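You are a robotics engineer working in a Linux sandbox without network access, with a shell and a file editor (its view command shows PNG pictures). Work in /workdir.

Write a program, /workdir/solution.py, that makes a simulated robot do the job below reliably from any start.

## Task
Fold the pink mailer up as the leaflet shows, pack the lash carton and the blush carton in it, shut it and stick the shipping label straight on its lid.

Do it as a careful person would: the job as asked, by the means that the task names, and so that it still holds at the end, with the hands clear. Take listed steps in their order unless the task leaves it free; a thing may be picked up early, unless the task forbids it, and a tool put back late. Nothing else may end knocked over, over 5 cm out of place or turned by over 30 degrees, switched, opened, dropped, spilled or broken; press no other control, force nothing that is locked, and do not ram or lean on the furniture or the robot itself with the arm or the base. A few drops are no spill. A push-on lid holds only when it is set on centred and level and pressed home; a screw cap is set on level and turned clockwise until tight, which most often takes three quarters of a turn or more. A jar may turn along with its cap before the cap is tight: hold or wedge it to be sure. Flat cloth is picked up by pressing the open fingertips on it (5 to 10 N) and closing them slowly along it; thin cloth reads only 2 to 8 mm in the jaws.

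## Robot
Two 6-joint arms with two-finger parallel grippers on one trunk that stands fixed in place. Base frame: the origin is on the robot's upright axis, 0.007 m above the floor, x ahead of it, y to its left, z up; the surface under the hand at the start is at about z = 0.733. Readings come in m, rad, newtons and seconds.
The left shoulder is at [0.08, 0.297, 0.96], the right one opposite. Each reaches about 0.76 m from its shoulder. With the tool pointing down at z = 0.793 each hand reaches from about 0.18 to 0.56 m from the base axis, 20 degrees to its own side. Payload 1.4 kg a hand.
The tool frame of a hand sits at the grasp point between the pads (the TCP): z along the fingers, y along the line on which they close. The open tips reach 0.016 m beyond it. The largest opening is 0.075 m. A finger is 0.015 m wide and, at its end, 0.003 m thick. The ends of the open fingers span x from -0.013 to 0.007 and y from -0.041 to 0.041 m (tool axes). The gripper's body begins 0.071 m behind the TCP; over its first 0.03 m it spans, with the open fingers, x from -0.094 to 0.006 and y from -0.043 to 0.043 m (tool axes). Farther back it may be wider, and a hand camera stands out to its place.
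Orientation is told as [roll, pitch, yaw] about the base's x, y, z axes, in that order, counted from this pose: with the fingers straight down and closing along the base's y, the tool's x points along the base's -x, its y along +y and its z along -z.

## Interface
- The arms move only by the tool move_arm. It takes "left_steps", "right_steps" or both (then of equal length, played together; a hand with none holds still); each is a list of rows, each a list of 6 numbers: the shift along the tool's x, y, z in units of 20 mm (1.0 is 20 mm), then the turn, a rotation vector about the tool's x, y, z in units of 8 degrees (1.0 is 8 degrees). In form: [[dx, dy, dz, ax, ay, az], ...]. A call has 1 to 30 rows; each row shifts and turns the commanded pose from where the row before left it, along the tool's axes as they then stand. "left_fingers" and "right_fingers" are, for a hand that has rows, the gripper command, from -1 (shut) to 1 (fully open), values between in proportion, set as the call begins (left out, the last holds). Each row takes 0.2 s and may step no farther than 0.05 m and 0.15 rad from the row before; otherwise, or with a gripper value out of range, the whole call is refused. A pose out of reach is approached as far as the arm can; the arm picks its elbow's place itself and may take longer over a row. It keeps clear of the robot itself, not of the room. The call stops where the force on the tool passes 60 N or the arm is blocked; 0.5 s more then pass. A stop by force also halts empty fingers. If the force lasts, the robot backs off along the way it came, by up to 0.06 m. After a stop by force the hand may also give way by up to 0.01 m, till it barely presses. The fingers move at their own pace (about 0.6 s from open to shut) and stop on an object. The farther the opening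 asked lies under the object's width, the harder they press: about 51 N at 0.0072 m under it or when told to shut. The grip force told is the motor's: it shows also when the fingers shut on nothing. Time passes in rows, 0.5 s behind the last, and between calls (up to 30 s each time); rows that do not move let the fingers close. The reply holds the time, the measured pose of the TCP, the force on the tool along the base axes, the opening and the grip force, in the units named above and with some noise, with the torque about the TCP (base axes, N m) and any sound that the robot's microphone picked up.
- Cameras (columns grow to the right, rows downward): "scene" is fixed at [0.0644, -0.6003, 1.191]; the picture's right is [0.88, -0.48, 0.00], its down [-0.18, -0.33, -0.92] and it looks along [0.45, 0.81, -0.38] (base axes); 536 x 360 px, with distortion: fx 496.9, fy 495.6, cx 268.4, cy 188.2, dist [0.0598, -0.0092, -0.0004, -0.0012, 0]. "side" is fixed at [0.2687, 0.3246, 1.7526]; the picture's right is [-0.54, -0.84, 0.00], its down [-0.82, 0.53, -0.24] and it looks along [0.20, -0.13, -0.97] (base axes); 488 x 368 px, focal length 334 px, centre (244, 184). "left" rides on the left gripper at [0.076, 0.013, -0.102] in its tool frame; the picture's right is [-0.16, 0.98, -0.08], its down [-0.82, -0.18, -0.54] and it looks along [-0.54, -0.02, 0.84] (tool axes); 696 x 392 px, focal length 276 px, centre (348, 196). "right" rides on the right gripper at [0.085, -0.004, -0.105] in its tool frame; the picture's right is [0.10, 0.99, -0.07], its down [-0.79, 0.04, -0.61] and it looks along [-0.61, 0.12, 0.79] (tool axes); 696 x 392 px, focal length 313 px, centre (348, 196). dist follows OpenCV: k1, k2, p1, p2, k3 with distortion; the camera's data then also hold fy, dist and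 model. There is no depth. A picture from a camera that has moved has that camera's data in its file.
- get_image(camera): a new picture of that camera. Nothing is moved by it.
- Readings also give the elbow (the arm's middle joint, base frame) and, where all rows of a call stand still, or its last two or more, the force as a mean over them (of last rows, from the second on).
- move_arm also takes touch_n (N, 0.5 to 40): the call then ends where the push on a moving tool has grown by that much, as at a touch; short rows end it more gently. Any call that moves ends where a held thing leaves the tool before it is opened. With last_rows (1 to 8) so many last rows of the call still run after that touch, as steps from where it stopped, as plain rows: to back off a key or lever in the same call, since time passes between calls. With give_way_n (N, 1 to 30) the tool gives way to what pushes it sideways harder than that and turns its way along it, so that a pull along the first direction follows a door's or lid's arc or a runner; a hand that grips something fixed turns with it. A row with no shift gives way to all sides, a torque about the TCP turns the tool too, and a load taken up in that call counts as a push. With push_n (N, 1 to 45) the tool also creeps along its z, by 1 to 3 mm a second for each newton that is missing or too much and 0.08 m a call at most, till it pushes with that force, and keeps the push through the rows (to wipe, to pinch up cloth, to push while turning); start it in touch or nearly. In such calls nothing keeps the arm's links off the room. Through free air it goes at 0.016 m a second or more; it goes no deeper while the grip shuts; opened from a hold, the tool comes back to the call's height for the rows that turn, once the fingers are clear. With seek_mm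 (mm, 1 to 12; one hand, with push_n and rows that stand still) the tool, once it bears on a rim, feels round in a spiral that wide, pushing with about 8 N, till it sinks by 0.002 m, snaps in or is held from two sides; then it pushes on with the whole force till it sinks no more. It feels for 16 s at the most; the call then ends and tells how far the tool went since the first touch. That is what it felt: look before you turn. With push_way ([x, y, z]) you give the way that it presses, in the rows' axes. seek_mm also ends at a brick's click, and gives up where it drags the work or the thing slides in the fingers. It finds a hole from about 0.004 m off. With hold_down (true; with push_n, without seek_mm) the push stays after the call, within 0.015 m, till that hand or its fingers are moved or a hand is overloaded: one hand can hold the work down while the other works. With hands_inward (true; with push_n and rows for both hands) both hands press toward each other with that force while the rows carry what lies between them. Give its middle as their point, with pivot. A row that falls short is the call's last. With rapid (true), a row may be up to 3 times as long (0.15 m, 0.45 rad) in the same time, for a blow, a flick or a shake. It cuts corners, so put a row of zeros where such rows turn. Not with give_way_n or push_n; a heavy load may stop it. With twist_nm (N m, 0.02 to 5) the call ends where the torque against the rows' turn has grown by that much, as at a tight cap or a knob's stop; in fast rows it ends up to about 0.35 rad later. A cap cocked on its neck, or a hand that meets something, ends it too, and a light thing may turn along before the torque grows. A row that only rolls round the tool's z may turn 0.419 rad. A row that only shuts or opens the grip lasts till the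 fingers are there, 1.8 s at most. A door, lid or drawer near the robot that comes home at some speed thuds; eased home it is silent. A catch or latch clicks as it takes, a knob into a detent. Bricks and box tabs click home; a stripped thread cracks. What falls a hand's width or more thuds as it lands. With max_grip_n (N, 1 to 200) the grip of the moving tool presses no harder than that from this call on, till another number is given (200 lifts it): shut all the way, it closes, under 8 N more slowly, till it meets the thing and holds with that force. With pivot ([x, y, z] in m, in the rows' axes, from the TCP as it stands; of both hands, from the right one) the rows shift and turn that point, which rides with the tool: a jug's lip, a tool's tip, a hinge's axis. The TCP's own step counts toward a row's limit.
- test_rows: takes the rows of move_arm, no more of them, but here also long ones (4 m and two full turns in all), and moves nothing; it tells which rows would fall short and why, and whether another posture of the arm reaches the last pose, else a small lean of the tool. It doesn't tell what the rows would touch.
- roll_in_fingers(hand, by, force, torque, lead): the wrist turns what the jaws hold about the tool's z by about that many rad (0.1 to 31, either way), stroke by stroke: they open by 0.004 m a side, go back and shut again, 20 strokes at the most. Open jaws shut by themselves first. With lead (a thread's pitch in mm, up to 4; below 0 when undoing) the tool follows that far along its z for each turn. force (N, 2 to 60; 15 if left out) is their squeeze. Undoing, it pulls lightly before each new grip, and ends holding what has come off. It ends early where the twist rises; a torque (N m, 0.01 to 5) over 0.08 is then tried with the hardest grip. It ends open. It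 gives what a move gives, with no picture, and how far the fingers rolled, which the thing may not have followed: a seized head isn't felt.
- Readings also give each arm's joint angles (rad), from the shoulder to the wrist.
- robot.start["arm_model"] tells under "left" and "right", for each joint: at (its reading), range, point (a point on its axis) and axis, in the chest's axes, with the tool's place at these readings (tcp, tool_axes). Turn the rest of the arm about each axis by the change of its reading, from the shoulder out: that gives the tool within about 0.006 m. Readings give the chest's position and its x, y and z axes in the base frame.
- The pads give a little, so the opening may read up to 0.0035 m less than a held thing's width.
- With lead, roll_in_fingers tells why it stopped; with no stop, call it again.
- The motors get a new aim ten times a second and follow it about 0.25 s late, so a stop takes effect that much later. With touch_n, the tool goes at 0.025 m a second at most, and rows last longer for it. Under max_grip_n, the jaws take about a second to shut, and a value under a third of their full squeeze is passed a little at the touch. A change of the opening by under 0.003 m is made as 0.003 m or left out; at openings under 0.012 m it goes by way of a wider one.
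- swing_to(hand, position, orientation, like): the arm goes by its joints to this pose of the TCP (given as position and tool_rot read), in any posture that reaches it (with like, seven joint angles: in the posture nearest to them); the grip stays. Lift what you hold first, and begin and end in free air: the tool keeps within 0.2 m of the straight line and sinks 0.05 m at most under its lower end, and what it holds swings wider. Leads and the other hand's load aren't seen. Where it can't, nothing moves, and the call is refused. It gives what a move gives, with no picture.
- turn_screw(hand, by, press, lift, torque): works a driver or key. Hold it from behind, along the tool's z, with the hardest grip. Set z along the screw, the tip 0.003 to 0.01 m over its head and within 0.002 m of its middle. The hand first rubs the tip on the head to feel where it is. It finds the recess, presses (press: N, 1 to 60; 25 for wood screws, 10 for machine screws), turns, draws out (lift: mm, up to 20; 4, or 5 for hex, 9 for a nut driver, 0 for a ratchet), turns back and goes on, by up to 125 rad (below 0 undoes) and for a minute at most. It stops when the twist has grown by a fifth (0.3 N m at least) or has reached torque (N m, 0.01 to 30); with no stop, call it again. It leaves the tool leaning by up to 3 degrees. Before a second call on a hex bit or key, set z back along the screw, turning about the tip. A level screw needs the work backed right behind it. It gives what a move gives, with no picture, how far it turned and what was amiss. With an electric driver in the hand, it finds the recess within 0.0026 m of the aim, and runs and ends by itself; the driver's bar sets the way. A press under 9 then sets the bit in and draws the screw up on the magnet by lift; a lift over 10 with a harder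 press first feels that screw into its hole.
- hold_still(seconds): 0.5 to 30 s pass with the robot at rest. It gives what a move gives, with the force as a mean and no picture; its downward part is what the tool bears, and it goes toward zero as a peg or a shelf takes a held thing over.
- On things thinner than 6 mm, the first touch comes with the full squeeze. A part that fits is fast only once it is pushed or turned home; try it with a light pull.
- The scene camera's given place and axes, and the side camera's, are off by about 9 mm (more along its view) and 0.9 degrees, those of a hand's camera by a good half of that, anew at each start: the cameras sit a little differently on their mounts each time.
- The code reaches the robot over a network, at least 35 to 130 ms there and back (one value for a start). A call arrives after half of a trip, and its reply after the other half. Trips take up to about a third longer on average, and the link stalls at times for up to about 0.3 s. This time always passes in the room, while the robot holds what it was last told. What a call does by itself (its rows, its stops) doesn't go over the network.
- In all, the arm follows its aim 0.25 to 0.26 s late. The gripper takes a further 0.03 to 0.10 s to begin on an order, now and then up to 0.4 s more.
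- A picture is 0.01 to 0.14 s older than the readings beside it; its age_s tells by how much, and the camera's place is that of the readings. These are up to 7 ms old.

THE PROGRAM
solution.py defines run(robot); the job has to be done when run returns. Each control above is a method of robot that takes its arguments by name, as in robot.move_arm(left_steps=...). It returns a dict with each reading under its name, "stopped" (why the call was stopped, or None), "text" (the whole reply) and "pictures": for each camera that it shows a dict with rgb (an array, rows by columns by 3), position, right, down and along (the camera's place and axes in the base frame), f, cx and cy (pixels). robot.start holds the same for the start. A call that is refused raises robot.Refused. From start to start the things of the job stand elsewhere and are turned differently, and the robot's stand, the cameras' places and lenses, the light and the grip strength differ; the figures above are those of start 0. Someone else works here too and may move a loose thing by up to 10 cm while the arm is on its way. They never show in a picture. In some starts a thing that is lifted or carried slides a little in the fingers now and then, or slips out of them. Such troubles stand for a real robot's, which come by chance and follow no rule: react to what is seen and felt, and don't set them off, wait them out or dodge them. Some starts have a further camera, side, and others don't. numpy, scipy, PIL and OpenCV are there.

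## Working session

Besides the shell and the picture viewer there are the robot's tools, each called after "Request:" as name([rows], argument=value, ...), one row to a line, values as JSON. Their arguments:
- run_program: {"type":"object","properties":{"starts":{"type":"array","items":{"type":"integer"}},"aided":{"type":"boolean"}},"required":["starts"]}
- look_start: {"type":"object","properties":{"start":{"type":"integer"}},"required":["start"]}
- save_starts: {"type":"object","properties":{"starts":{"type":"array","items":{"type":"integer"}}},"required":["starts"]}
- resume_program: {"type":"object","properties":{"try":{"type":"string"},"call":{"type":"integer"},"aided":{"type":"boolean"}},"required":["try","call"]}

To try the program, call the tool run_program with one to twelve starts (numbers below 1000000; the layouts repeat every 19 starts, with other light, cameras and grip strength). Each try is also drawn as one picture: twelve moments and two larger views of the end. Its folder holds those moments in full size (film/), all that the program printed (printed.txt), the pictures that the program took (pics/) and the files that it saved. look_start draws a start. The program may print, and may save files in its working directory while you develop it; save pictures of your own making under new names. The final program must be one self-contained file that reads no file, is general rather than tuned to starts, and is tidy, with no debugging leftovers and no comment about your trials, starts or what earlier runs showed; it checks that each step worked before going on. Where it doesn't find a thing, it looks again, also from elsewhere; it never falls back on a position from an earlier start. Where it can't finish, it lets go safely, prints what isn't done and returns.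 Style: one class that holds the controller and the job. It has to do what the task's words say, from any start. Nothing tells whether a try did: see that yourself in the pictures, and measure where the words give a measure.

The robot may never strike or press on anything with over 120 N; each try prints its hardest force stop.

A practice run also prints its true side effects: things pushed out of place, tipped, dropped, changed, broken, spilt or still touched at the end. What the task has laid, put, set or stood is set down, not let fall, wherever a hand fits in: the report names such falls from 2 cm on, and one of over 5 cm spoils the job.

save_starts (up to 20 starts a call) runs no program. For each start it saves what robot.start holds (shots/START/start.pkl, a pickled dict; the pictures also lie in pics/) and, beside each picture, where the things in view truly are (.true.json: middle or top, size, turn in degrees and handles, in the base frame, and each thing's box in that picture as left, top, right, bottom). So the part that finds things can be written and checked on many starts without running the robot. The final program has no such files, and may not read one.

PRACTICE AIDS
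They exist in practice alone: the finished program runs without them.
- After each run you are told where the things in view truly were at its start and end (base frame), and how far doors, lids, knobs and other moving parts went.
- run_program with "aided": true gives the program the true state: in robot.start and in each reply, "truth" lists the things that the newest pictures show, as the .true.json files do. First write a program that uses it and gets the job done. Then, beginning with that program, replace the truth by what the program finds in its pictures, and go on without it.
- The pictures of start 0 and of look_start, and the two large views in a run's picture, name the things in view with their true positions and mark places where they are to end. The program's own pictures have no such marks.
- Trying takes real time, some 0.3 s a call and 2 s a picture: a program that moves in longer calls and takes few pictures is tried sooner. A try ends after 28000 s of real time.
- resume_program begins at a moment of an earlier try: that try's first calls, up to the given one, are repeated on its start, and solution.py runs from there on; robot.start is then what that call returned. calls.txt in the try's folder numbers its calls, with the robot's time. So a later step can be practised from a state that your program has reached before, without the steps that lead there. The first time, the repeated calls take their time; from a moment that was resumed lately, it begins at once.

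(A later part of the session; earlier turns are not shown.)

```bash
cd /workdir && python3 - <<'E'
from ed import sub
s=open('src/e_fold.py').read()
a=s.index('    def roll_side'); b=s.index('    def press_ridge')
s=s[:a]+'''    def roll_side(self, hand):
        """Stands a side's outer wall up and bends the strip over the ears, so that it ends between the open jaws."""
        point = partial(self.on_strip, hand)
        outer, ridge = self.angles[f"{hand} outer"], self.angles[f"{hand} top"] + self.angles[f"{hand} inner"]
        if ridge > 75:
            ridge, lean = max(115, ridge + 10), lambda angle: 15 + 0.6 * (90 - angle)
            self.move(fingers={hand: 62}, **{hand: [point(outer, ridge, 38, lean(outer), 0, 62, z) for z in (-60, -20, -3)]}); status(self, "astride", hand)
            self.move(fingers={hand: 48}, speed=60, **{hand: [point(a, ridge, 38, lean(a), 1, 42) for a in np.linspace(outer, 92, 6)]}); status(self, "up", hand)
            return
        self.move(fingers={hand: 0}, **{hand: [point(outer, ridge, 85, 40, z=-22), point(outer, ridge, 33, 46, z=-18)]}); status(self, "under", hand)
        self.move(**{hand: [point(a, ridge + 4, 33, 46 - (a - 55) * 0.75, (a - 45) / 25) for a in (62, 76, 90)]}); status(self, "up", hand); snap(self, "f")
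        self.move(fingers={hand: 64}, **{hand: [point(90, ridge + 12, 37, 18, 1.8, g) for g in (10, 37, 64)]}); status(self, "open", hand)
        self.move(**{hand: [point(90, max(a, ridge + 12), 42, 18, 4, 64) for a in (30, 55)]}); status(self, 55, hand)
        self.move(fingers={hand: 58}, **{hand: [point(90, a, 38, 8, 4, 58) for a in (80, 105)]}); status(self, 105, hand); snap(self, "f")

    def lock_side(self, hand):
        """Squeezes a side's inner wall against the outer one, rocking to lift its tabs over the floor, and presses them in."""
        def astride(z, gap, press, y=2, pitch=0.7, lean=0):
            return self.near(hand, (-100 + gap / 2, y, z), (lean, pitch, -1), push=(0, 0, -press), at=(-95, -25, 63) if press > 10 else None)

        self.heard = []
        for gap, z, press in ((48, 39, 5), (38, 26, 5), (29, 17, 1)):
            self.move(fingers={hand: gap}, squeeze=200, **{hand: [astride(z, gap, press, 12 - gap / 2, 0.8 - gap / 200)]}); status(self, gap, hand)
        rocking = [astride(18, 24 - 14 * share, -1, -2, 0.66, 0.13 * np.sin(np.pi * share)) for share in np.linspace(-0.2, 1.1, 14).clip(0, 1)]
        for squeeze in (24, 36, 200, 200):
            if self.opening(hand) > 13:
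                self.move(fingers={hand: 0}, squeeze=squeeze, **{hand: rocking}); status(self, f"soft {squeeze}", hand)
        for press in (14, 22, 30):
            if 6 < self.opening(hand) < 13 and not any("click" in sound for sound in self.heard):
                self.move(fingers={hand: 0}, squeeze=7, **{hand: [astride(12, 10, press)] * 3}); status(self, f"pressed {press}", hand)
        self.move(**{hand: [astride(14, 10, 0)]})
        self.let_go(hand, (0, -20, 90), 40)

'''+s[b:]
open('src/e_fold.py','w').write(s)
sub('e_fold','''        return self.on_front_wall(hand, angle, (0, 0, -press), back + short, lift, x, lean, 0, (-25, -48, 0))

    def hold_front_wall(self, hand, target=None):
        """Pinches the front wall, takes the mailer to a pose and presses it on the table with that wall upright."""
        angle = self.angles["front"]
        self.take_front_wall(hand, partial(self.holding, hand, angle))
        if target is not None:
            up, self.box = self.holding(hand, angle - 5, lift=8), target
            self.move(**{hand: [up] + [self.holding(hand, angle - 5, lift=8)] * 2})
        self.move(speed=80, **{hand: [self.holding(hand, angle, 2), self.holding(hand, O('ha',90), 12.5)]}); status(self, "hold", hand)
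        require(self.opening(hand) > 1, "the front wall slipped out of the jaws")
        self.angles["front"] = 90
''','''        tip, push = self.on_front_wall(hand, angle, (0, 0, -press), back + short, lift, x, lean, 0, (-25, -48, 0))
        return self.held @ invert(self.box) @ tip, push

    def hold_front_wall(self, hand, target=None, upright=90):
        """Pinches the front wall, takes the mailer to a pose and presses it on the table with that wall upright."""
        angle, self.held = self.angles["front"], self.box
        self.take_front_wall(hand, partial(self.holding, hand, angle))
        if target is not None:
            up, self.box, self.held = self.holding(hand, angle - 5, lift=8), target, target
            self.move(**{hand: [up] + [self.holding(hand, angle - 5, lift=8)] * 2})
        self.move(speed=80, **{hand: [self.holding(hand, angle, 2), self.holding(hand, upright, HOLD)]}); status(self, "hold", hand)
        require(self.opening(hand) > 1, "the front wall slipped out of the jaws")
        self.angles["front"] = upright
''')
sub('e_fold','''        slack, down = 90 if self.rolled else 44, (self.goal[other][0], self.load[other])
        lifted = lambda lift: (down[0] @ invert(self.holding(other, 90)[0]) @ self.holding(other, slack, lift=lift)[0], SLACK)
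''','''        lifted = partial(self.holding, other, 90 if self.rolled else 44, 0)
''')
sub('e_fold','[lifted(0), down]','[lifted(0), self.holding(other, 90, HOLD)]')
sub('a_head','''SLACK = np.zeros((2, 3))
''','''SLACK = np.zeros((2, 3))
HOLD = 12.5
''')
sub('b_core','if self.load[hand][0, 2] < -12 and','if self.load[hand][0, 2] < 0.1 - HOLD and')
sub('b_core','self.box = pose((400, 0, self.table))','self.box = self.held = pose((400, 0, self.table))')
sub('h_job','''        self.hold_front_wall(OTHER[hand], self.places[hand])
        self.locate([hand])
        if min(angles[outer], angles[inner]) < 70:
''','''        self.hold_front_wall(OTHER[hand], self.places[hand], 90 if self.rolled else O('ha', 86))
        self.locate([hand])
        if min(angles[outer], angles[inner]) < 70:
''')
sub('h_job','''            if not self.rolled:
                self.right_back_wall(hand)
            if angles[outer] < 28:
                self.lift_side(hand)
''','''            self.move(**{OTHER[hand]: [self.holding(OTHER[hand], 90, HOLD)]})
            angles["front"] = 90
            if angles[outer] < 28:
                if not self.rolled:
                    self.right_back_wall(hand)
                self.lift_side(hand)
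''')
sub('h_job','''            self.let_go(hand, (0, -20, 90), 40)
''','''            self.lock_side(hand)
''')
sub('c_track','''        self.angles.update(expected)
''','''        for hand in self.adrift & set(hands):
            self.anchor(hand)
        self.angles.update(expected)
''')
sub('b_core','''        aim, self.adrift = self.aim[hand], self.adrift - {hand}
        self.note(self.robot.swing_to(hand=hand, position=(aim[:3, 3] / 1000).tolist(), like=list(self.reading[hand + "_joint angles"]),
                                      orientation=Rotation.from_matrix(aim[:3, :3] @ DOWN).as_euler("xyz").tolist()))
''','''        place, rot = self.aim[hand][:3, 3] / 1000, Rotation.from_matrix(self.aim[hand][:3, :3] @ DOWN).as_euler("xyz")
        with suppress(self.robot.Refused):
            self.note(self.robot.swing_to(hand=hand, position=place.tolist(), orientation=rot.tolist(),
                                          like=list(self.reading[hand + "_joint angles"])))
            self.adrift.remove(hand)
''')
E
cat > dev/x.py <<'E'
_e=experiment
def experiment(j,tag):
    n=[0]; real=MailerJob.lock_side
    def lock(self,hand):
        n[0]+=1
        if n[0]>1: return real(self,hand)
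        for gap, z, press in ((48, 39, 5), (38, 26, 5), (29, 17, 1))[:int(O('g',3))]:
            self.move(fingers={hand: gap}, squeeze=200, **{hand: [self.near(hand, (-100 + gap / 2, 12-gap/2, z), (0, .8-gap/200, -1), push=(0, 0, -press))]}); status(self, gap, hand)
        self.let_go(hand, (0, -20, 90), 40)
    MailerJob.lock_side=lock
    _e(j,tag)
E
./build.sh dev/e30.py dev/x.py && python3 rep.py walls n=9 k=1 nokeep=1 | sed -E 's/ F\[[^]]*\]//g; s/ (lbe|lfe|llw|rlw|l)=-?[0-9]+//g' | cut -c1-190
```

```text
[3 138.1] grip l[0 1 1] w2.4 box[1 1 0] -0 bw=85 fw=61 rbe=-27 | L.pad>front:21
[5 141.3] hold l[1 3 1] w2.4 box[ 3 3 -0] -1 bw=79 fw=85 rbe=-27 | 
[7 142.2] seen 0% box[ 0 0 -0] 0 bw=79 fw=85 rbe=-27 | 
[8 145.1] at r[-1 -3 0] w0.0 box[-0 -0 -0] 0 bw=79 fw=85 rbe=-26 BENT{'r': 5} | FEED:1
[9 149.6] 90 r[-5 6 7] w0.0 box[-0 -1 -0] 0 bw=85 fw=85 rbe=101 | R.fing>right_back_ear:1 R.tip>right_back_ear:3
[10 151.3] 140 r[ 7 13 9] w0.0 box[-0 -1 -0] 1 bw=66 fw=86 rbe=142 | R.tip>right_back_ear:2
[11 154.4] off r[-1 1 3] w0.0 box[-0 -2 -0] 1 bw=66 fw=86 rbe=80 | R.tip>right_back_ear:2
[14 158.2] seen 0% box[ 0 0 -0] -0 bw=67 fw=86 rbe=80 | 
[15 160.7] at r[0 1 2] w0.0 box[ 0 -0 -0] 0 bw=67 fw=86 rbe=80 | 
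[16 163.2] 90 r[ -3 -10 0] w0.0 box[-0 0 -0] 1 bw=67 fw=86 rbe=80 rfe=100 | R.tip>right_front_ear:3
[17 164.9] 140 r[10 -3 -4] w0.0 box[-0 0 -0] 0 bw=68 fw=86 rbe=80 rfe=152 | R.tip>right_front_ear:4
[18 166.8] off r[ 1 0 -2] w0.0 box[-0 0 -0] 0 bw=68 fw=86 rbe=80 rfe=85 | R.tip>right_front_ear:4
[21 169.4] seen 0% box[ 0 0 -0] 0 bw=69 fw=86 rbe=80 rfe=85 | 
[23 172.2] astride r[ 0 -1 1] w34.0 box[ 0 0 -0] -0 bw=69 fw=90 rbe=80 rfe=85 | 
[25 175.4] pulled r[-5 -1 7] w5.4 box[ 0 -0 3] -0 tilt3 bw=95 fw=92 rbe=88 rfe=85 | R.pad>right_back_ear:11
[27 179.0] by r[1 1 1] w66.0 box[ 0 0 -0] -0 bw=88 fw=90 rbe=80 rfe=85 | R.pad>right_back_ear:11
[29 181.8] lifted l[-1 -3 -4] w2.6 box[-1 -8 33] -2 tilt7 bw=84 fw=42 rbe=80 rfe=84 BENT{'l': 4} | 
[30 182.9] at r[3 0 0] w66.0 box[-2 -8 33] -1 tilt6 bw=84 fw=43 rbe=80 rfe=84 | R.pad>right_inner:1
[32 186.7] pinch r[-9 3 7] w2.4 l[5 2 0] w2.4 box[5 1 2] -1 tilt1 bw=83 fw=91 rbe=80 rfe=84 row=33 rwt=3 BENT{'l': 5} | R.pad>right_inner:6 R.fin>right_inner:1
[33 189.4] up r[ 6 0 -7] w2.5 l[ 5 -2 1] w2.4 box[ 5 -4 2] -1 tilt1 bw=81 fw=91 rbe=90 rfe=90 row=90 rwt=4 | 
[35 192.6] off r[-2 1 0] w30.0 l[ 5 -4 0] w2.4 box[ 6 -6 -0] -1 bw=81 fw=90 rbe=80 rfe=85 row=46 | 
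[37 194.5] seen 0% box[ 0 0 -0] -0 bw=81 fw=90 rbe=80 rfe=85 row=46 | 
[38 196.8] under r[1 2 2] w0.0 box[-0 -0 -0] 0 bw=81 fw=90 rbe=80 rfe=85 row=46 | 
[39 198.5] up r[-4 3 5] w0.0 box[-0 -0 -0] 0 bw=81 fw=90 rbe=89 rfe=89 riw=4 row=90 rwt=5 | R.fin>right_inner:1 R.tip>right_inner:1
[40 199.6] open r[-6 2 3] w63.9 box[-0 -0 -0] 0 bw=81 fw=90 rbe=90 rfe=90 riw=9 row=90 rwt=10 | R.tip>right_inner:3
[41 200.5] 55 r[ 1 1 -1] w63.9 box[-0 -0 -0] 0 bw=81 fw=90 rbe=90 rfe=90 riw=12 row=90 rwt=40 | R.tip>right_inner:3
[42 201.6] 105 r[1 1 0] w58.1 box[-0 -0 -0] 0 bw=82 fw=90 rbe=89 rfe=89 riw=24 row=89 rwt=77 | R.tip>right_inner:4
[43 202.5] 48 r[ 2 -1 -6] w48.0 box[-0 -0 -0] 0 bw=83 fw=90 rbe=89 rfe=89 riw=45 row=88 rwt=90 | R.tip>right_inner:4 R.pad>right_inner:3
[44 203.2] 38 r[ 1 -6 -6] w38.1 box[-0 -0 -0] 0 bw=83 fw=90 rbe=89 rfe=89 riw=58 row=88 rwt=92 | R.pad>right_outer:5 R.pad>right_inner:4
[45 203.9] 29 r[ 0 -8 -1] w29.2 box[-0 -0 -0] 0 bw=84 fw=90 rbe=89 rfe=89 riw=68 row=89 rwt=92 | R.pad>right_outer:4 R.pad>right_inner:2
[49 208.0] seen 0% ri+8 box[ 0 0 -0] 0 bw=84 fw=91 rbe=80 rfe=85 riw=34 row=50 rwt=50 | R.pad>right_outer:4 R.pad>right_inner:3 R.tip>right_inner:1
Trouble while folding the right side: the inner wall did not lock.
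TROUBLE build_side:1714 the inner wall did not lock
[59 218.3] seen 0% ri+8 box[ 0 0 -0] 0 bw=82 fw=68 rbe=80 rfe=85 riw=33 row=49 rwt=49 | L.pad>front:1 L.fing>front:1
[62 223.4] grip l[-1 2 2] w2.5 box[-0 3 0] 0 bw=82 fw=67 rbe=80 rfe=84 riw=33 row=48 rwt=49 | L.pad>front:7
[64 226.0] hold l[1 2 2] w2.5 box[ 2 2 -0] -0 bw=81 fw=85 rbe=80 rfe=84 riw=33 row=48 rwt=49 | 
[66 226.7] seen 0% box[ 0 0 -0] 0 bw=81 fw=86 rbe=80 rfe=84 riw=33 row=48 rwt=49 | 
[68 229.9] astride r[-2 3 7] w62.0 box[-0 -0 -0] 0 bw=81 fw=90 rbe=79 rfe=84 riw=42 row=48 rwt=63 | R.tip>right_inner:1
[69 231.6] up r[9 4 9] w48.3 box[-0 -0 -0] 0 bw=84 fw=90 rbe=120 rfe=89 riw=44 row=82 rwt=65 | R.tip>right_inner:4 R.pad>right_outer:3
[70 232.5] 48 r[-1 4 18] w48.3 box[-0 -0 -0] 0 bw=92 fw=90 rbe=141 rfe=90 riw=51 row=90 rwt=58 | R.pad>right_outer:4 R.tip>right_inner:12 R.pad>right_inner:1
[71 233.2] 38 r[-3 -1 31] w41.4 box[-0 -0 -0] 0 bw=89 fw=90 rbe=132 rfe=90 riw=82 row=91 rwt=32 | R.pad>right_outer:26 R.tip>right_inner:22 R.pad>right_inner:4
[72 233.9] 29 r[-7 -5 40] w39.2 box[-1 0 -0] 1 bw=90 fw=90 rbe=129 rfe=90 riw=85 row=91 rwt=31 | R.pad>right_outer:27 R.tip>right_inner:22 R.pad>right_inner:5
[73 237.2] soft 24 r[-3 3 25] w14.6 box[-2 1 -0] 1 bw=90 fw=90 rbe=89 rfe=89 riw=87 row=89 rwt=81 | R.pad>right_outer:27 R.tip>right_inner:21 R.pad>right_inner:25
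[74 240.5] soft 36 r[-4 4 24] w14.5 box[-2 2 -0] 1 bw=90 fw=90 rbe=89 rfe=89 riw=87 row=89 rwt=81 | R.pad>right_outer:28 R.pad>right_inner:26
[75 243.8] soft 200 r[-4 5 24] w14.6 box[-2 2 -0] 1 bw=90 fw=90 rbe=89 rfe=89 riw=88 row=89 rwt=81 | R.pad>right_outer:28 R.pad>right_inner:27
[76 247.1] soft 200 r[-4 6 23] w14.6 box[-2 2 -0] 1 bw=90 fw=90 rbe=89 rfe=89 riw=88 row=89 rwt=81 | R.pad>right_outer:28 R.pad>right_inner:26
[80 251.2] seen 0% box[ 0 0 -0] -0 bw=89 fw=90 rbe=89 rfe=89 riw=85 row=88 rwt=82 | R.pad>right_outer:27 R.pad>right_inner:24
[82 255.6] 6 r[ 1 -3 2] w0.0 box[ 0 -0 -0] -0 bw=89 fw=90 rbe=89 rfe=89 riw=85 row=88 rwt=83 | R.tip>right_top:27
[83 256.7] 15 r[ 2 -3 1] w0.0 box[ 0 -0 -0] -0 bw=89 fw=90 rbe=89 rfe=89 riw=84 row=88 rwt=83 | R.tip>right_top:16
[84 257.8] 25 r[ 2 -3 1] w0.0 box[ 0 -0 -0] -0 bw=89 fw=90 rbe=89 rfe=89 riw=84 row=88 rwt=83 | R.tip>right_top:26
[85 261.1] off box[ 0 -0 -0] -0 bw=89 fw=90 rbe=89 rfe=89 riw=84 row=88 rwt=83 | R.tip>right_top:26
[90 266.7] seen 0% box[ 0 0 -0] 0 bw=89 fw=88 rbe=89 rfe=89 riw=85 row=88 rwt=83 | 
DONE rside
took 20 s
```

```bash
cd /workdir && python3 - <<'E'
from ed import sub
sub('e_fold','max(115, ridge + 10), lambda','max(100, ridge), lambda')
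E
./m.sh walls n=9 nokeep=1 | ./g.sh 'soft|pressed' | tail -32; ./b.sh 99
```

```text
[7 142.2] seen 0% bw=79 fw=85 lbe=10 lfe=18 llw=3 l=-23 rbe=-27
[14 158.2] seen 0% bw=67 fw=86 lbe=11 lfe=18 llw=3 l=-24 rbe=80
[21 169.4] seen 0% bw=69 fw=86 lbe=11 lfe=18 llw=3 l=-24 rbe=80 rfe=85
[37 194.5] seen 0% bw=81 fw=90 lbe=12 lfe=18 l=-23 rbe=80 rfe=85 row=46
[46 207.2] soft 24 r[ 0 -5 -2] w8.8 box[-1 1 0] 1 bw=84 fw=91 lbe=12 lfe=18 l=-24
[50 211.3] seen 0% bw=84 fw=91 lbe=13 lfe=18 l=-24
[60 226.8] seen 0% bw=83 fw=83 lbe=13 lfe=18 l=-23
[67 235.2] seen 0% bw=83 fw=89 lbe=13 lfe=18 l=-24
[74 251.0] seen 0% bw=83 fw=89 lfe=18 l=-24
[81 262.4] seen 0% bw=83 fw=89 lfe=85 l=-24
[93 279.1] seen 0% bw=83 fw=90 lfe=85 low=46 l=-25
[102 291.8] soft 24 l[ 0 -6 -1] w8.8 box[1 1 0] -1 bw=90 fw=90 l=-24
[106 295.9] seen 0% bw=90 fw=90 l=-24
[116 311.4] seen 0% bw=90 fw=90 l=-24
 lash [-425. -0. 9.] -67 0 blush [-461. 140. 9.] 21 0 shipping [250. 138. 75.] -36 0
lash [24.9 1.6 2.7] 0 [101. 48.] [101. 48.] -1.1249345151060055
 lash [24. 2. 12.] -180 0 blush [-461. 140. 9.] 21 0 shipping [250. 137. 75.] -36 0
lash [24.8 1.6 2.7] 0 [101. 48.] [101. 48.] -1.1883963526397068
blush [-52.3 1.1 2.7] 0 [50. 50.] [50. 50.] 0.8788433963148741
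 lash [24. 2. 12.] -180 0 blush [-53. 1. 12.] -90 0 shipping [250. 137. 75.] -36 0
[159 364.5] seen 0% bw=90 fw=90 l=-24
[166 371.9] seen 0% bw=90 fw=91 l=-24
[171 383.9] seen 0% bw=90 fw=91 llw=4 l=6
[178 400.3] seen 0% bw=90 fw=91 llw=96
[183 405.9] seen 0% bw=90 fw=90 llw=95 l=3
[189 412.2] seen 0% bw=90 fw=90 llw=95 l=3
[196 428.4] seen 0% bw=90 fw=90 llw=94 l=3 rlw=96
[206 445.9] seen 0% bw=90 fw=90 llw=93 l=3 rlw=95 tf=44
[223 476.0] seen 0% bw=90 fw=90 llw=92 l=92 rlw=93 tf=88
DONE shut
took 49 s
```

Request:
run_program(starts=[301,302,303,306], aided=true)

```text
start 301: the program ran to its end; ended at 688 s after 531 calls; force stops 0; side effects: none; picture: runs/099_start301/film.png
truly, at the start (base frame, m): pink mailer middle [0.403, 0.027, 0.748], turned -72.0 degrees; lash carton middle [0.348, 0.333, 0.755], turned 87.0 degrees; pink mailer inside top [0.407, 0.028, 0.749], turned -72.0 degrees; blush carton middle [0.651, 0.378, 0.755], turned -75.0 degrees; shipping label middle [0.575, -0.238, 0.821], turned -74.0 degrees; pink mailer left inner wall middle [0.34, 0.216, 0.748], turned to 0.0 degrees (shut 90.0, open 0.0); pink mailer left wall top middle [0.351, 0.183, 0.748], turned to 0.0 degrees (shut 90.0, open 0.0); pink mailer right front ear middle [0.359, -0.114, 0.748], turned to -0.0 degrees (shut 90.0, open 0.0); pink mailer left outer wall middle [0.362, 0.15, 0.748], turned to -0.0 degrees (shut 90.0, open 0.0); pink mailer front wall middle [0.32, -0.001, 0.748], turned to 0.0 degrees (shut 90.0, open 0.0); pink mailer left front ear middle [0.283, 0.113, 0.748], turned to -0.0 degrees (shut 90.0, open 0.0); pink mailer right outer wall middle [0.444, -0.097, 0.748], turned to -0.0 degrees (shut 90.0, open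 0.0); pink mailer left back ear middle [0.447, 0.168, 0.748], turned to 0.0 degrees (shut 90.0, open 0.0); pink mailer right wall top middle [0.455, -0.13, 0.748], turned to 0.0 degrees (shut 90.0, open 0.0); pink mailer right inner wall middle [0.466, -0.162, 0.748], turned to 0.0 degrees (shut 90.0, open 0.0); pink mailer right back ear middle [0.523, -0.06, 0.748], turned to 0.0 degrees (shut 90.0, open 0.0)
truly, at the end (base frame, m): pink mailer middle [0.4, 0.031, 0.748], turned -89.0 degrees; lash carton middle [0.404, 0.008, 0.758], turned -89.0 degrees; pink mailer inside top [0.404, 0.031, 0.749], turned -89.0 degrees; blush carton middle [0.4, 0.082, 0.758], turned -178.0 degrees; shipping label middle [0.575, -0.238, 0.821], turned -74.0 degrees; pink mailer left lid wing middle [0.486, 0.143, 0.856], turned to 6.2 degrees (shut 90.0, open 0.0); pink mailer left wall top middle [0.398, 0.126, 0.811], turned to 86.9 degrees (shut 90.0, open 0.0); pink mailer right wall top middle [0.402, -0.064, 0.811], turned to 89.4 degrees (shut 90.0, open 0.0); pink mailer right lid wing middle [0.493, -0.077, 0.855], turned to 0.0 degrees (shut 90.0, open 0.0); pink mailer left outer wall middle [0.398, 0.13, 0.78], turned to 89.6 degrees (shut 90.0, open 0.0); pink mailer left inner wall middle [0.398, 0.123, 0.78], turned to 92.4 degrees (shut 90.0, open 0.0); pink mailer right outer wall middle [0.402, -0.067, 0.78], turned to 89.6 degrees (shut 90.0, open 0.0); pink mailer left back ear middle [0.43, 0.127, 0.778], turned to 89.5 degrees (shut 90.0, open 0.0); pink mailer right inner wall middle [0.402, -0.06, 0.78], turned to 90.0 degrees (shut 90.0, open 0.0); pink mailer lid middle [0.49, 0.033, 0.855], turned to -36.2 degrees (shut 90.0, open 0.0); pink mailer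 front wall middle [0.344, 0.03, 0.779], turned to 90.2 degrees (shut 90.0, open 0.0)
truly, parts that move: pink mailer left inner wall turns from 90 (shut) to 0 (open) degrees: 0 at the start, 0 to 104.9 on the way, 92.4 at the end; pink mailer left wall top turns from 90 (shut) to 0 (open) degrees: 0 at the start, 0 to 98 on the way, 86.9 at the end; pink mailer right front ear turns from 90 (shut) to 0 (open) degrees: -0 at the start, -0.8 to 168.5 on the way, 89.5 at the end; pink mailer left outer wall turns from 90 (shut) to 0 (open) degrees: -0 at the start, -5.4 to 90.4 on the way, 89.6 at the end; pink mailer front wall turns from 90 (shut) to 0 (open) degrees: 0 at the start, 0 to 126.7 on the way, 90.2 at the end; pink mailer left front ear turns from 90 (shut) to 0 (open) degrees: -0 at the start, -0 to 151.6 on the way, 89.5 at the end; pink mailer right outer wall turns from 90 (shut) to 0 (open) degrees: -0 at the start, -1.3 to 90.4 on the way, 89.6 at the end; pink mailer left back ear turns from 90 (shut) to 0 (open) degrees: 0 at the start, -78.8 to 172 on the way, 89.5 at the end
Trouble while packing the cartons: the lash carton was not found.
Trouble while packing the cartons: the lash carton was not found.
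Trouble while packing the cartons: the lash carton was not found.
Trouble while packing the cartons: the lash carton was not found.

start 302: the program ran to its end; ended at 682 s after 543 calls; force stops 0; side effects: none; picture: runs/099_start302/film.png
truly, at the start (base frame, m): pink mailer middle [0.446, 0.031, 0.745], turned -128.0 degrees; lash carton middle [0.711, 0.212, 0.752], turned 154.0 degrees; pink mailer inside top [0.449, 0.029, 0.746], turned -128.0 degrees; blush carton middle [0.557, 0.375, 0.752], turned -151.0 degrees; shipping label middle [0.576, -0.304, 0.818], turned -112.0 degrees; pink mailer right wall top middle [0.344, -0.099, 0.745], turned to 0.0 degrees (shut 90.0, open 0.0); pink mailer right outer wall middle [0.366, -0.071, 0.745], turned to -0.0 degrees (shut 90.0, open 0.0); pink mailer right inner wall middle [0.323, -0.126, 0.745], turned to 0.0 degrees (shut 90.0, open 0.0); pink mailer right front ear middle [0.304, -0.01, 0.745], turned to -0.0 degrees (shut 90.0, open 0.0); pink mailer left front ear middle [0.451, 0.179, 0.745], turned to -0.0 degrees (shut 90.0, open 0.0); pink mailer front wall middle [0.377, 0.085, 0.745], turned to 0.0 degrees (shut 90.0, open 0.0); pink mailer right back ear middle [0.44, -0.117, 0.745], turned to 0.0 degrees (shut 90.0, open 0.0); pink mailer left outer wall middle [0.526, 0.134, 0.745], turned to -0.0 degrees (shut 90.0, open 0.0); pink mailer left wall top middle [0.547, 0.161, 0.745], turned to 0.0 degrees (shut 90.0, open 0.0); pink mailer back wall middle [0.515, -0.023, 0.745], turned to -0.0 degrees (shut 90.0, open 0.0); pink mailer right lid wing middle [0.516, -0.163, 0.745], turned to 0.0 degrees (shut 90.0, open 0.0)
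truly, at the end (base frame, m): pink mailer middle [0.419, 0.033, 0.745], turned -88.0 degrees; lash carton middle [0.424, 0.014, 0.755], turned 92.0 degrees; pink mailer inside top [0.423, 0.034, 0.746], turned -88.0 degrees; blush carton middle [0.42, 0.086, 0.755], turned 92.0 degrees; shipping label middle [0.576, -0.304, 0.818], turned -112.0 degrees; pink mailer left lid wing middle [0.505, 0.146, 0.853], turned to 5.0 degrees (shut 90.0, open 0.0); pink mailer left wall top middle [0.416, 0.129, 0.808], turned to 86.3 degrees (shut 90.0, open 0.0); pink mailer right wall top middle [0.422, -0.062, 0.808], turned to 87.5 degrees (shut 90.0, open 0.0); pink mailer right lid wing middle [0.513, -0.074, 0.852], turned to 0.0 degrees (shut 90.0, open 0.0); pink mailer left outer wall middle [0.416, 0.132, 0.776], turned to 89.6 degrees (shut 90.0, open 0.0); pink mailer left inner wall middle [0.417, 0.125, 0.777], turned to 93.1 degrees (shut 90.0, open 0.0); pink mailer right outer wall middle [0.422, -0.065, 0.776], turned to 89.6 degrees (shut 90.0, open 0.0); pink mailer left back ear middle [0.448, 0.129, 0.775], turned to 89.5 degrees (shut 90.0, open 0.0); pink mailer right inner wall middle [0.422, -0.058, 0.777], turned to 91.8 degrees (shut 90.0, open 0.0); pink mailer lid middle [0.51, 0.036, 0.852], turned to -36.2 degrees (shut 90.0, open 0.0); pink mailer front wall middle [0.363, 0.032, 0.776], turned to 89.7 degrees (shut 90.0, open 0.0)
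truly, parts that move: pink mailer right wall top turns from 90 (shut) to 0 (open) degrees: 0 at the start, 0 to 98 on the way, 87.5 at the end; pink mailer right outer wall turns from 90 (shut) to 0 (open) degrees: -0 at the start, -0.1 to 90.4 on the way, 89.6 at the end; pink mailer right inner wall turns from 90 (shut) to 0 (open) degrees: 0 at the start, 0 to 107 on the way, 91.8 at the end; pink mailer right front ear turns from 90 (shut) to 0 (open) degrees: -0 at the start, -1.9 to 171 on the way, 89.5 at the end; pink mailer left front ear turns from 90 (shut) to 0 (open) degrees: -0 at the start, -0 to 161.8 on the way, 89.5 at the end; pink mailer front wall turns from 90 (shut) to 0 (open) degrees: 0 at the start, 0 to 124.1 on the way, 89.7 at the end; pink mailer right back ear turns from 90 (shut) to 0 (open) degrees: 0 at the start, -44.5 to 167.5 on the way, 89.5 at the end; pink mailer left outer wall turns from 90 (shut) to 0 (open) degrees: -0 at the start, -12.9 to 90.4 on the way, 89.6 at the end
Trouble while packing the cartons: the lash carton was not found.
Trouble while packing the cartons: the lash carton was not found.
Trouble while packing the cartons: the lash carton was not found.
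Trouble while packing the cartons: the lash carton was not found.

start 303: the program ran to its end; ended at 491 s after 342 calls; force stops 0; side effects: none; picture: runs/099_start303/film.png
truly, at the start (base frame, m): pink mailer middle [0.401, -0.124, 0.732], turned -99.0 degrees; lash carton middle [0.479, 0.153, 0.739], turned 37.0 degrees; pink mailer inside top [0.405, -0.125, 0.733], turned -99.0 degrees; blush carton middle [0.557, 0.27, 0.74], turned -18.0 degrees; shipping label middle [0.446, -0.536, 0.805], turned -91.0 degrees; pink mailer right outer wall middle [0.38, -0.252, 0.732], turned to -0.0 degrees (shut 90.0, open 0.0); pink mailer right front ear middle [0.296, -0.229, 0.732], turned to -0.0 degrees (shut 90.0, open 0.0); pink mailer right wall top middle [0.375, -0.287, 0.732], turned to 0.0 degrees (shut 90.0, open 0.0); pink mailer front wall middle [0.314, -0.11, 0.732], turned to 0.0 degrees (shut 90.0, open 0.0); pink mailer right back ear middle [0.467, -0.256, 0.732], turned to 0.0 degrees (shut 90.0, open 0.0); pink mailer right inner wall middle [0.369, -0.321, 0.732], turned to 0.0 degrees (shut 90.0, open 0.0); pink mailer back wall middle [0.488, -0.138, 0.732], turned to -0.0 degrees (shut 90.0, open 0.0); pink mailer right lid wing middle [0.556, -0.26, 0.732], turned to 0.0 degrees (shut 90.0, open 0.0); pink mailer left front ear middle [0.334, 0.008, 0.732], turned to -0.0 degrees (shut 90.0, open 0.0); pink mailer left outer wall middle [0.421, 0.004, 0.732], turned to -0.0 degrees (shut 90.0, open 0.0); pink mailer lid middle [0.573, -0.151, 0.732], turned to -0.0 degrees (shut 90.0, open 0.0)
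truly, at the end (base frame, m): pink mailer middle [0.416, 0.043, 0.732], turned -92.0 degrees; lash carton middle [0.472, 0.371, 0.739], turned 10.0 degrees; pink mailer inside top [0.42, 0.043, 0.733], turned -92.0 degrees; blush carton middle [0.591, 0.371, 0.74], turned -83.0 degrees; shipping label middle [0.446, -0.536, 0.805], turned -91.0 degrees; pink mailer right wall top middle [0.411, -0.094, 0.785], turned to 31.4 degrees (shut 90.0, open 0.0); pink mailer right inner wall middle [0.412, -0.066, 0.799], turned to 75.1 degrees (shut 90.0, open 0.0); pink mailer right lid wing middle [0.508, -0.071, 0.839], turned to 0.0 degrees (shut 90.0, open 0.0); pink mailer left inner wall middle [0.424, 0.242, 0.733], turned to 0.9 degrees (shut 90.0, open 0.0); pink mailer left front ear middle [0.358, 0.165, 0.762], turned to 13.7 degrees (shut 90.0, open 0.0); pink mailer left lid wing middle [0.514, 0.15, 0.84], turned to 5.3 degrees (shut 90.0, open 0.0); pink mailer right outer wall middle [0.412, -0.075, 0.757], turned to 51.9 degrees (shut 90.0, open 0.0); pink mailer left wall top middle [0.423, 0.208, 0.732], turned to 0.7 degrees (shut 90.0, open 0.0); pink mailer right front ear middle [0.367, -0.051, 0.769], turned to 89.0 degrees (shut 90.0, open 0.0); pink mailer right back ear middle [0.447, -0.055, 0.764], turned to 86.5 degrees (shut 90.0, open 0.0); pink mailer left outer wall middle [0.421, 0.173, 0.732], turned to 0.0 degrees (shut 90.0, open 0.0)
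truly, parts that move: pink mailer right outer wall turns from 90 (shut) to 0 (open) degrees: -0 at the start, -1.9 to 91.2 on the way, 51.9 at the end; pink mailer right front ear turns from 90 (shut) to 0 (open) degrees: -0 at the start, -0 to 171.9 on the way, 89 at the end; pink mailer right wall top turns from 90 (shut) to 0 (open) degrees: 0 at the start, -3.8 to 70.8 on the way, 31.4 at the end; pink mailer front wall turns from 90 (shut) to 0 (open) degrees: 0 at the start, 0 to 126.2 on the way, 65.8 at the end; pink mailer right back ear turns from 90 (shut) to 0 (open) degrees: 0 at the start, -33.2 to 166.5 on the way, 86.5 at the end; pink mailer right inner wall turns from 90 (shut) to 0 (open) degrees: 0 at the start, 0 to 128.8 on the way, 75.1 at the end; pink mailer back wall turns from 90 (shut) to 0 (open) degrees: -0 at the start, -0 to 160.7 on the way, 85 at the end; pink mailer right lid wing turns from 90 (shut) to 0 (open) degrees: 0 at the start, 0 to 0 on the way, 0 at the end
Trouble while folding the right side: the inner wall did not lock.
Trouble while folding the right side: the inner wall did not lock.
Trouble while folding the right side: the inner wall did not lock.
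Trouble while folding the right side: the inner wall did not lock.

start 306: the program ran to its end; ended at 630 s after 423 calls; force stops 0; side effects: order blush is still touched; picture: runs/099_start306/film.png
truly, at the start (base frame, m): pink mailer middle [0.403, 0.031, 0.736], turned -145.0 degrees; lash carton middle [0.534, 0.415, 0.743], turned 149.0 degrees; pink mailer inside top [0.405, 0.028, 0.737], turned -145.0 degrees; blush carton middle [0.425, 0.345, 0.744], turned 123.0 degrees; shipping label middle [0.435, -0.27, 0.81], turned -135.0 degrees; pink mailer right wall top middle [0.268, -0.064, 0.736], turned to 0.0 degrees (shut 90.0, open 0.0); pink mailer right outer wall middle [0.296, -0.044, 0.736], turned to -0.0 degrees (shut 90.0, open 0.0); pink mailer right inner wall middle [0.24, -0.084, 0.736], turned to 0.0 degrees (shut 90.0, open 0.0); pink mailer right front ear middle [0.255, 0.033, 0.736], turned to -0.0 degrees (shut 90.0, open 0.0); pink mailer right back ear middle [0.355, -0.109, 0.736], turned to 0.0 degrees (shut 90.0, open 0.0); pink mailer left front ear middle [0.451, 0.171, 0.736], turned to -0.0 degrees (shut 90.0, open 0.0); pink mailer front wall middle [0.352, 0.103, 0.736], turned to 0.0 degrees (shut 90.0, open 0.0); pink mailer back wall middle [0.454, -0.041, 0.736], turned to -0.0 degrees (shut 90.0, open 0.0); pink mailer right lid wing middle [0.413, -0.176, 0.736], turned to 0.0 degrees (shut 90.0, open 0.0); pink mailer left outer wall middle [0.509, 0.106, 0.736], turned to -0.0 degrees (shut 90.0, open 0.0); pink mailer left wall top middle [0.538, 0.126, 0.736], turned to 0.0 degrees (shut 90.0, open 0.0)
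truly, at the end (base frame, m): pink mailer middle [0.408, 0.028, 0.736], turned -88.0 degrees; lash carton middle [0.411, 0.003, 0.746], turned 92.0 degrees; pink mailer inside top [0.412, 0.029, 0.737], turned -88.0 degrees; blush carton middle [0.431, 0.514, 0.77], turned 120.0 degrees; shipping label middle [0.435, -0.27, 0.81], turned -135.0 degrees; label feeder middle [0.463, -0.299, 0.772], turned -135.0 degrees; pink mailer right wall top middle [0.411, -0.067, 0.799], turned to 94.6 degrees (shut 90.0, open 0.0); pink mailer right outer wall middle [0.411, -0.07, 0.768], turned to 89.6 degrees (shut 90.0, open 0.0); pink mailer right inner wall middle [0.411, -0.063, 0.767], turned to 84.7 degrees (shut 90.0, open 0.0); pink mailer right lid wing middle [0.502, -0.078, 0.844], turned to -0.1 degrees (shut 90.0, open 0.0); pink mailer front wall middle [0.351, 0.026, 0.767], turned to 90.3 degrees (shut 90.0, open 0.0); pink mailer lid middle [0.498, 0.032, 0.843], turned to -35.6 degrees (shut 90.0, open 0.0); pink mailer back wall middle [0.465, 0.031, 0.768], turned to 89.3 degrees (shut 90.0, open 0.0); pink mailer tuck flap middle [0.547, 0.034, 0.91], turned to -0.0 degrees (shut 90.0, open 0.0); pink mailer left wall top middle [0.404, 0.124, 0.799], turned to 86.3 degrees (shut 90.0, open 0.0); pink mailer left inner wall middle [0.404, 0.12, 0.768], turned to 93.1 degrees (shut 90.0, open 0.0)
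truly, parts that move: pink mailer right wall top turns from 90 (shut) to 0 (open) degrees: 0 at the start, 0 to 98.8 on the way, 94.6 at the end; pink mailer right outer wall turns from 90 (shut) to 0 (open) degrees: -0 at the start, -2 to 90.4 on the way, 89.6 at the end; pink mailer right inner wall turns from 90 (shut) to 0 (open) degrees: 0 at the start, 0 to 106.9 on the way, 84.7 at the end; pink mailer right front ear turns from 90 (shut) to 0 (open) degrees: -0 at the start, -0 to 169.1 on the way, 89.5 at the end; pink mailer right back ear turns from 90 (shut) to 0 (open) degrees: 0 at the start, -35.9 to 162.8 on the way, 89.5 at the end; pink mailer left front ear turns from 90 (shut) to 0 (open) degrees: -0 at the start, -0 to 155.4 on the way, 89.5 at the end; pink mailer front wall turns from 90 (shut) to 0 (open) degrees: 0 at the start, 0 to 125.5 on the way, 90.3 at the end; pink mailer back wall turns from 90 (shut) to 0 (open) degrees: -0 at the start, -0 to 161.5 on the way, 89.3 at the end
Trouble while folding the left side: a move fell short (out of reach).
Trouble while packing the cartons: the left hand can't reach [421. 436. 776.].
Trouble while packing the cartons: the left hand can't reach [422. 434. 776.].
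Trouble while packing the cartons: the left hand can't reach [420. 436. 776.].
Trouble while packing the cartons: the left hand can't reach [419. 436. 776.].
```

```bash
cd /workdir && ./last.sh | grep -vE "\] seen [0-4]%" | ./g.sh 'soft|pressed' | cut -c1-130
```

```text
## runs/099_start301 == 32 cal == 59 placed == 115 walls
[173 259.0] soft 24 r[ -3 -10 -4] w8.9 box[1 1 0] 2 bw=86 fw=90 lfe=17 riw=110 rwt=71
[174 260.6] pressed 14 r[ -4 -11 4] w9.4 box[1 1 0] 2 bw=87 fw=88 lfe=17 riw=100 rwt=80 == 194 rside
[248 366.2] soft 24 l[ 1 -10 -5] w9.1 box[-1 1 0] -1 bw=88 fw=91 liw=105 lwt=75
[249 367.9] pressed 14 l[ 4 -9 0] w9.6 box[-1 1 0] -1 bw=88 fw=90 liw=100 lwt=80 == 269 lside
 lash [-384. -61. 8.] 112 0 blush [-342. 258. 8.] 14 0 shipping [272. 170. 74.] 15 0
lash [25.2 7.6 2.7] 0 [92.3 44.7] [93.1 41.8] -0.9391496369889936
 lash [22. 4. 11.] 0 0 blush [-342. 258. 8.] 14 0 shipping [272. 170. 74.] 15 0
lash [24.7 6.3 2.7] 0 [92.3 44.7] [93.4 41.8] -1.2021824222250856
 lash [22. 4. 11.] 0 0 blush [-417. 162. 8.] 16 0 shipping [272. 170. 74.] 15 0
 lash [23. 4. 11.] 0 0 blush [-51. 1. 11.] -89 0 shipping [272. 170. 74.] 15 0
TROUBLE find_carton:883 <bring_carton:1577 <pack:1735 the lash carton was not found
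 lash [23. 4. 11.] 0 0 blush [-51. 1. 11.] -89 0 shipping [272. 170. 74.] 15 0
TROUBLE find_carton:883 <bring_carton:1577 <pack:1735 the lash carton was not found
 lash [23. 4. 11.] 0 0 blush [-51. 1. 11.] -89 0 shipping [272. 170. 74.] 15 0
TROUBLE find_carton:883 <bring_carton:1577 <pack:1735 the lash carton was not found
 lash [23. 4. 11.] 0 0 blush [-51. 1. 11.] -89 0 shipping [272. 170. 74.] 15 0
TROUBLE find_carton:883 <bring_carton:1577 <pack:1735 the lash carton was not found
FAILED packed
## runs/099_start302 == 32 cal == 73 placed == 140 walls
[198 280.0] soft 24 r[-4 -9 -3] w15.0 box[-1 4 0] 1 bw=86 fw=89 lfe=17 riw=102 rwt=71
[199 283.4] soft 36 r[-2 -9 -2] w8.7 box[-1 5 0] 1 bw=86 fw=89 lfe=17 riw=107 rwt=73
[200 285.0] pressed 14 r[-3 -9 2] w9.1 box[-1 5 0] 1 bw=86 fw=88 lbe=-44 lfe=17 riw=104 rwt=77
[201 286.9] pressed 22 r[-4 -8 -3] w9.3 box[-1 5 0] 1 bw=86 fw=86 lbe=-44 lfe=17 riw=101 rwt=79
[202 288.2] pressed 30 r[ -3 -10 -7] w9.3 box[-1 5 0] 1 bw=86 fw=86 lbe=-44 lfe=17 riw=100 rwt=80 == 222 rside
[276 391.2] soft 24 l[ 4 -10 -2] w14.1 box[1 1 0] -1 bw=88 fw=90 liw=104 lwt=70
[277 394.6] soft 36 l[ 1 -9 -2] w8.7 box[1 2 0] -1 bw=88 fw=90 liw=108 lwt=73
[278 396.2] pressed 14 l[ 5 -11 -4] w9.1 box[1 2 0] -1 bw=88 fw=90 liw=102 lwt=78
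[279 397.6] pressed 22 l[ 6 -13 -6] w9.1 box[1 2 0] -1 bw=88 fw=90 liw=101 lwt=79
[280 399.0] pressed 30 l[ 8 -15 -9] w9.1 box[1 2 0] -1 bw=88 fw=90 liw=101 lwt=80 == 300 lside
 lash [-459. 150. 8.] -70 0 blush [-338. 148. 8.] -63 0 shipping [342. 147. 74.] -24 0
lash [23.3 4.7 2.7] 0 [93.5 45.4] [92. 43.4] -1.9448569915025757
 lash [18. 3. 11.] 179 0 blush [-338. 148. 8.] -63 0 shipping [342. 147. 74.] -24 0
 lash [19. 4. 11.] -180 0 blush [-53. 3. 11.] -180 0 shipping [342. 147. 74.] -24 0
TROUBLE find_carton:883 <bring_carton:1577 <pack:1735 the lash carton was not found
 lash [19. 4. 11.] -180 0 blush [-53. 3. 11.] -180 0 shipping [342. 147. 74.] -24 0
TROUBLE find_carton:883 <bring_carton:1577 <pack:1735 the lash carton was not found
 lash [19. 4. 11.] -180 0 blush [-53. 3. 11.] -180 0 shipping [342. 147. 74.] -24 0
TROUBLE find_carton:883 <bring_carton:1577 <pack:1735 the lash carton was not found
 lash [19. 4. 11.] -180 0 blush [-53. 3. 11.] -180 0 shipping [342. 147. 74.] -24 0
TROUBLE find_carton:883 <bring_carton:1577 <pack:1735 the lash carton was not found
FAILED packed
## runs/099_start303 == 32 cal == 89 placed == 144 walls
[202 294.6] soft 24 r[ 2 -5 -6] w8.8 box[4 1 0] -0 bw=84 fw=91 lbe=-32 lfe=14 riw=112 rwt=68
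[203 296.2] pressed 14 r[ 2 -5 3] w8.7 box[4 1 0] -0 bw=84 fw=91 lbe=-32 lfe=14 riw=112 rwt=68
[204 297.6] pressed 22 r[ 7 -6 1] w8.8 box[4 1 0] -0 bw=84 fw=91 lbe=-32 lfe=14 riw=112 rwt=68
[205 299.0] pressed 30 r[ 8 -4 -2] w8.8 box[4 1 0] -0 bw=84 fw=91 lbe=-32 lfe=14 riw=112 rwt=69
TROUBLE build_side:1714 the inner wall did not lock
[242 349.7] soft 24 r[-27 24 45] w29.7 box[-15 18 0] 6 bw=92 fw=89 lfe=14 rbe=123 rfe=118 riw=117
[243 353.1] soft 36 r[-26 26 47] w23.4 box[-17 20 0] 7 bw=92 fw=89 lfe=14 rbe=117 rfe=112 riw=124 rwt=-4
[244 356.6] soft 200 r[-18 29 42] w9.2 box[-18 21 0] 6 bw=91 fw=89 lfe=14 riw=129 rwt=41
[245 358.2] pressed 14 r[-11 7 -1] w10.1 box[-11 8 0] 2 bw=91 fw=89 lfe=14 riw=120 rwt=60
[246 359.6] pressed 22 r[-9 6 0] w10.2 box[-11 8 0] 2 bw=91 fw=89 lbe=-32 lfe=14 riw=119 rwt=60
[247 361.0] pressed 30 r[-7 7 -2] w10.2 box[-11 8 0] 2 bw=91 fw=89 lbe=-32 lfe=14 riw=119 rwt=60
TROUBLE build_side:1714 the inner wall did not lock
[284 412.2] soft 24 r[ 1 -5 -4] w8.7 box[ 2 -0 0] -0 bw=88 fw=90 lfe=14 riw=120 rwt=60
[285 413.8] pressed 14 r[ 1 -5 -1] w9.2 box[ 2 -1 0] -0 bw=88 fw=90 lbe=-32 lfe=14 riw=119 rwt=60
[286 415.2] pressed 22 r[ 3 -5 0] w9.2 box[ 2 -1 0] -0 bw=88 fw=90 lbe=-32 lfe=14 riw=119 rwt=60
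[287 416.8] pressed 30 r[ 6 -6 -2] w9.3 box[ 2 -1 0] 0 bw=88 fw=90 lbe=-32 lfe=14 riw=119 rwt=61
TROUBLE build_side:1714 the inner wall did not lock
[324 468.0] soft 24 r[ 4 -5 -6] w8.6 box[ 5 -1 0] -0 bw=86 fw=91 lfe=14 riw=120 rwt=60
[325 469.6] pressed 14 r[ 4 -5 4] w8.6 box[ 5 -1 0] 0 bw=86 fw=91 lfe=14 riw=119 rwt=60
[326 471.0] pressed 22 r[ 7 -7 2] w8.6 box[ 5 -1 0] 0 bw=86 fw=91 lfe=14 riw=119 rwt=61
[327 472.4] pressed 30 r[ 9 -4 -2] w8.7 box[ 5 -1 0] 0 bw=86 fw=91 lfe=14 riw=118 rwt=62
TROUBLE build_side:1714 the inner wall did not lock
FAILED rside
## runs/099_start306 == 32 cal == 70 placed == 126 walls
[184 272.0] soft 24 r[ -2 -11 -6] w8.8 box[1 2 0] 1 bw=86 fw=88 lbe=-34 lfe=13 riw=107 rwt=73
[185 273.6] pressed 14 r[ -4 -13 3] w8.8 box[1 2 0] 1 bw=86 fw=87 lbe=-34 lfe=13 riw=106 rwt=74
[186 275.0] pressed 22 r[ -3 -14 3] w8.8 box[1 2 0] 1 bw=86 fw=87 lbe=-34 lfe=13 riw=106 rwt=74
[187 276.5] pressed 30 r[ -2 -15 -1] w8.8 box[1 2 0] 1 bw=86 fw=87 lbe=-34 lfe=13 riw=104 rwt=76 == 207 rside
[261 382.9] soft 24 l[ 2 -11 -4] w8.8 box[2 0 0] -2 bw=89 fw=90 liw=110 lwt=70
[262 384.6] pressed 14 l[ 2 -12 4] w8.8 box[2 0 0] -2 bw=89 fw=90 liw=108 lwt=72
[263 386.0] pressed 22 l[ 1 -14 1] w8.8 box[2 0 0] -2 bw=89 fw=90 liw=108 lwt=72
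TROUBLE lock_side:1409 <build_side:1712 a move fell short (out of reach) == 303 lside
 lash [-380. 141. 8.] -123 0 blush [-485. 46. 9.] -152 0 shipping [301. 17. 75.] -47 0
 lash [-195. -19. 8.] 176 0 blush [-485. 46. 9.] -152 0 shipping [301. 17. 75.] -47 0
lash [30.9 7.2 2.7] 1 [87.7 39.6] [85.9 40.2] 2.1301370473572874
 lash [25. 2. 11.] 180 0 blush [-487. 45. 9.] -152 0 shipping [299. 16. 75.] -47 0
TROUBLE command:484 <set_carton_down:1534 <bring_carton:1584 <pack:1735 the left hand can't reach [421. 436. 776.]
lash [28.7 4.6 2.7] 0 [87.7 39.6] [85.3 40.3] -0.6339799436163744
 lash [25. 2. 11.] 180 0 blush [-486. 44. 9.] -152 0 shipping [299. 16. 75.] -47 0
TROUBLE command:484 <set_carton_down:1534 <bring_carton:1584 <pack:1735 the left hand can't reach [422. 434. 776.]
lash [29. 3.4 2.7] 1 [87.7 39.6] [85.3 40.2] -0.45939022312355604
 lash [25. 2. 11.] 180 0 blush [-487. 42. 9.] -152 0 shipping [299. 16. 75.] -47 0
TROUBLE command:484 <set_carton_down:1534 <bring_carton:1584 <pack:1735 the left hand can't reach [420. 436. 776.]
lash [29.6 3.5 2.7] 0 [87.7 39.6] [85.3 40.4] 0.49288924832353587
 lash [25. 2. 11.] 180 0 blush [-486. 41. 9.] -152 0 shipping [299. 16. 75.] -47 0
TROUBLE command:484 <set_carton_down:1534 <bring_carton:1584 <pack:1735 the left hand can't reach [419. 436. 776.]
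```

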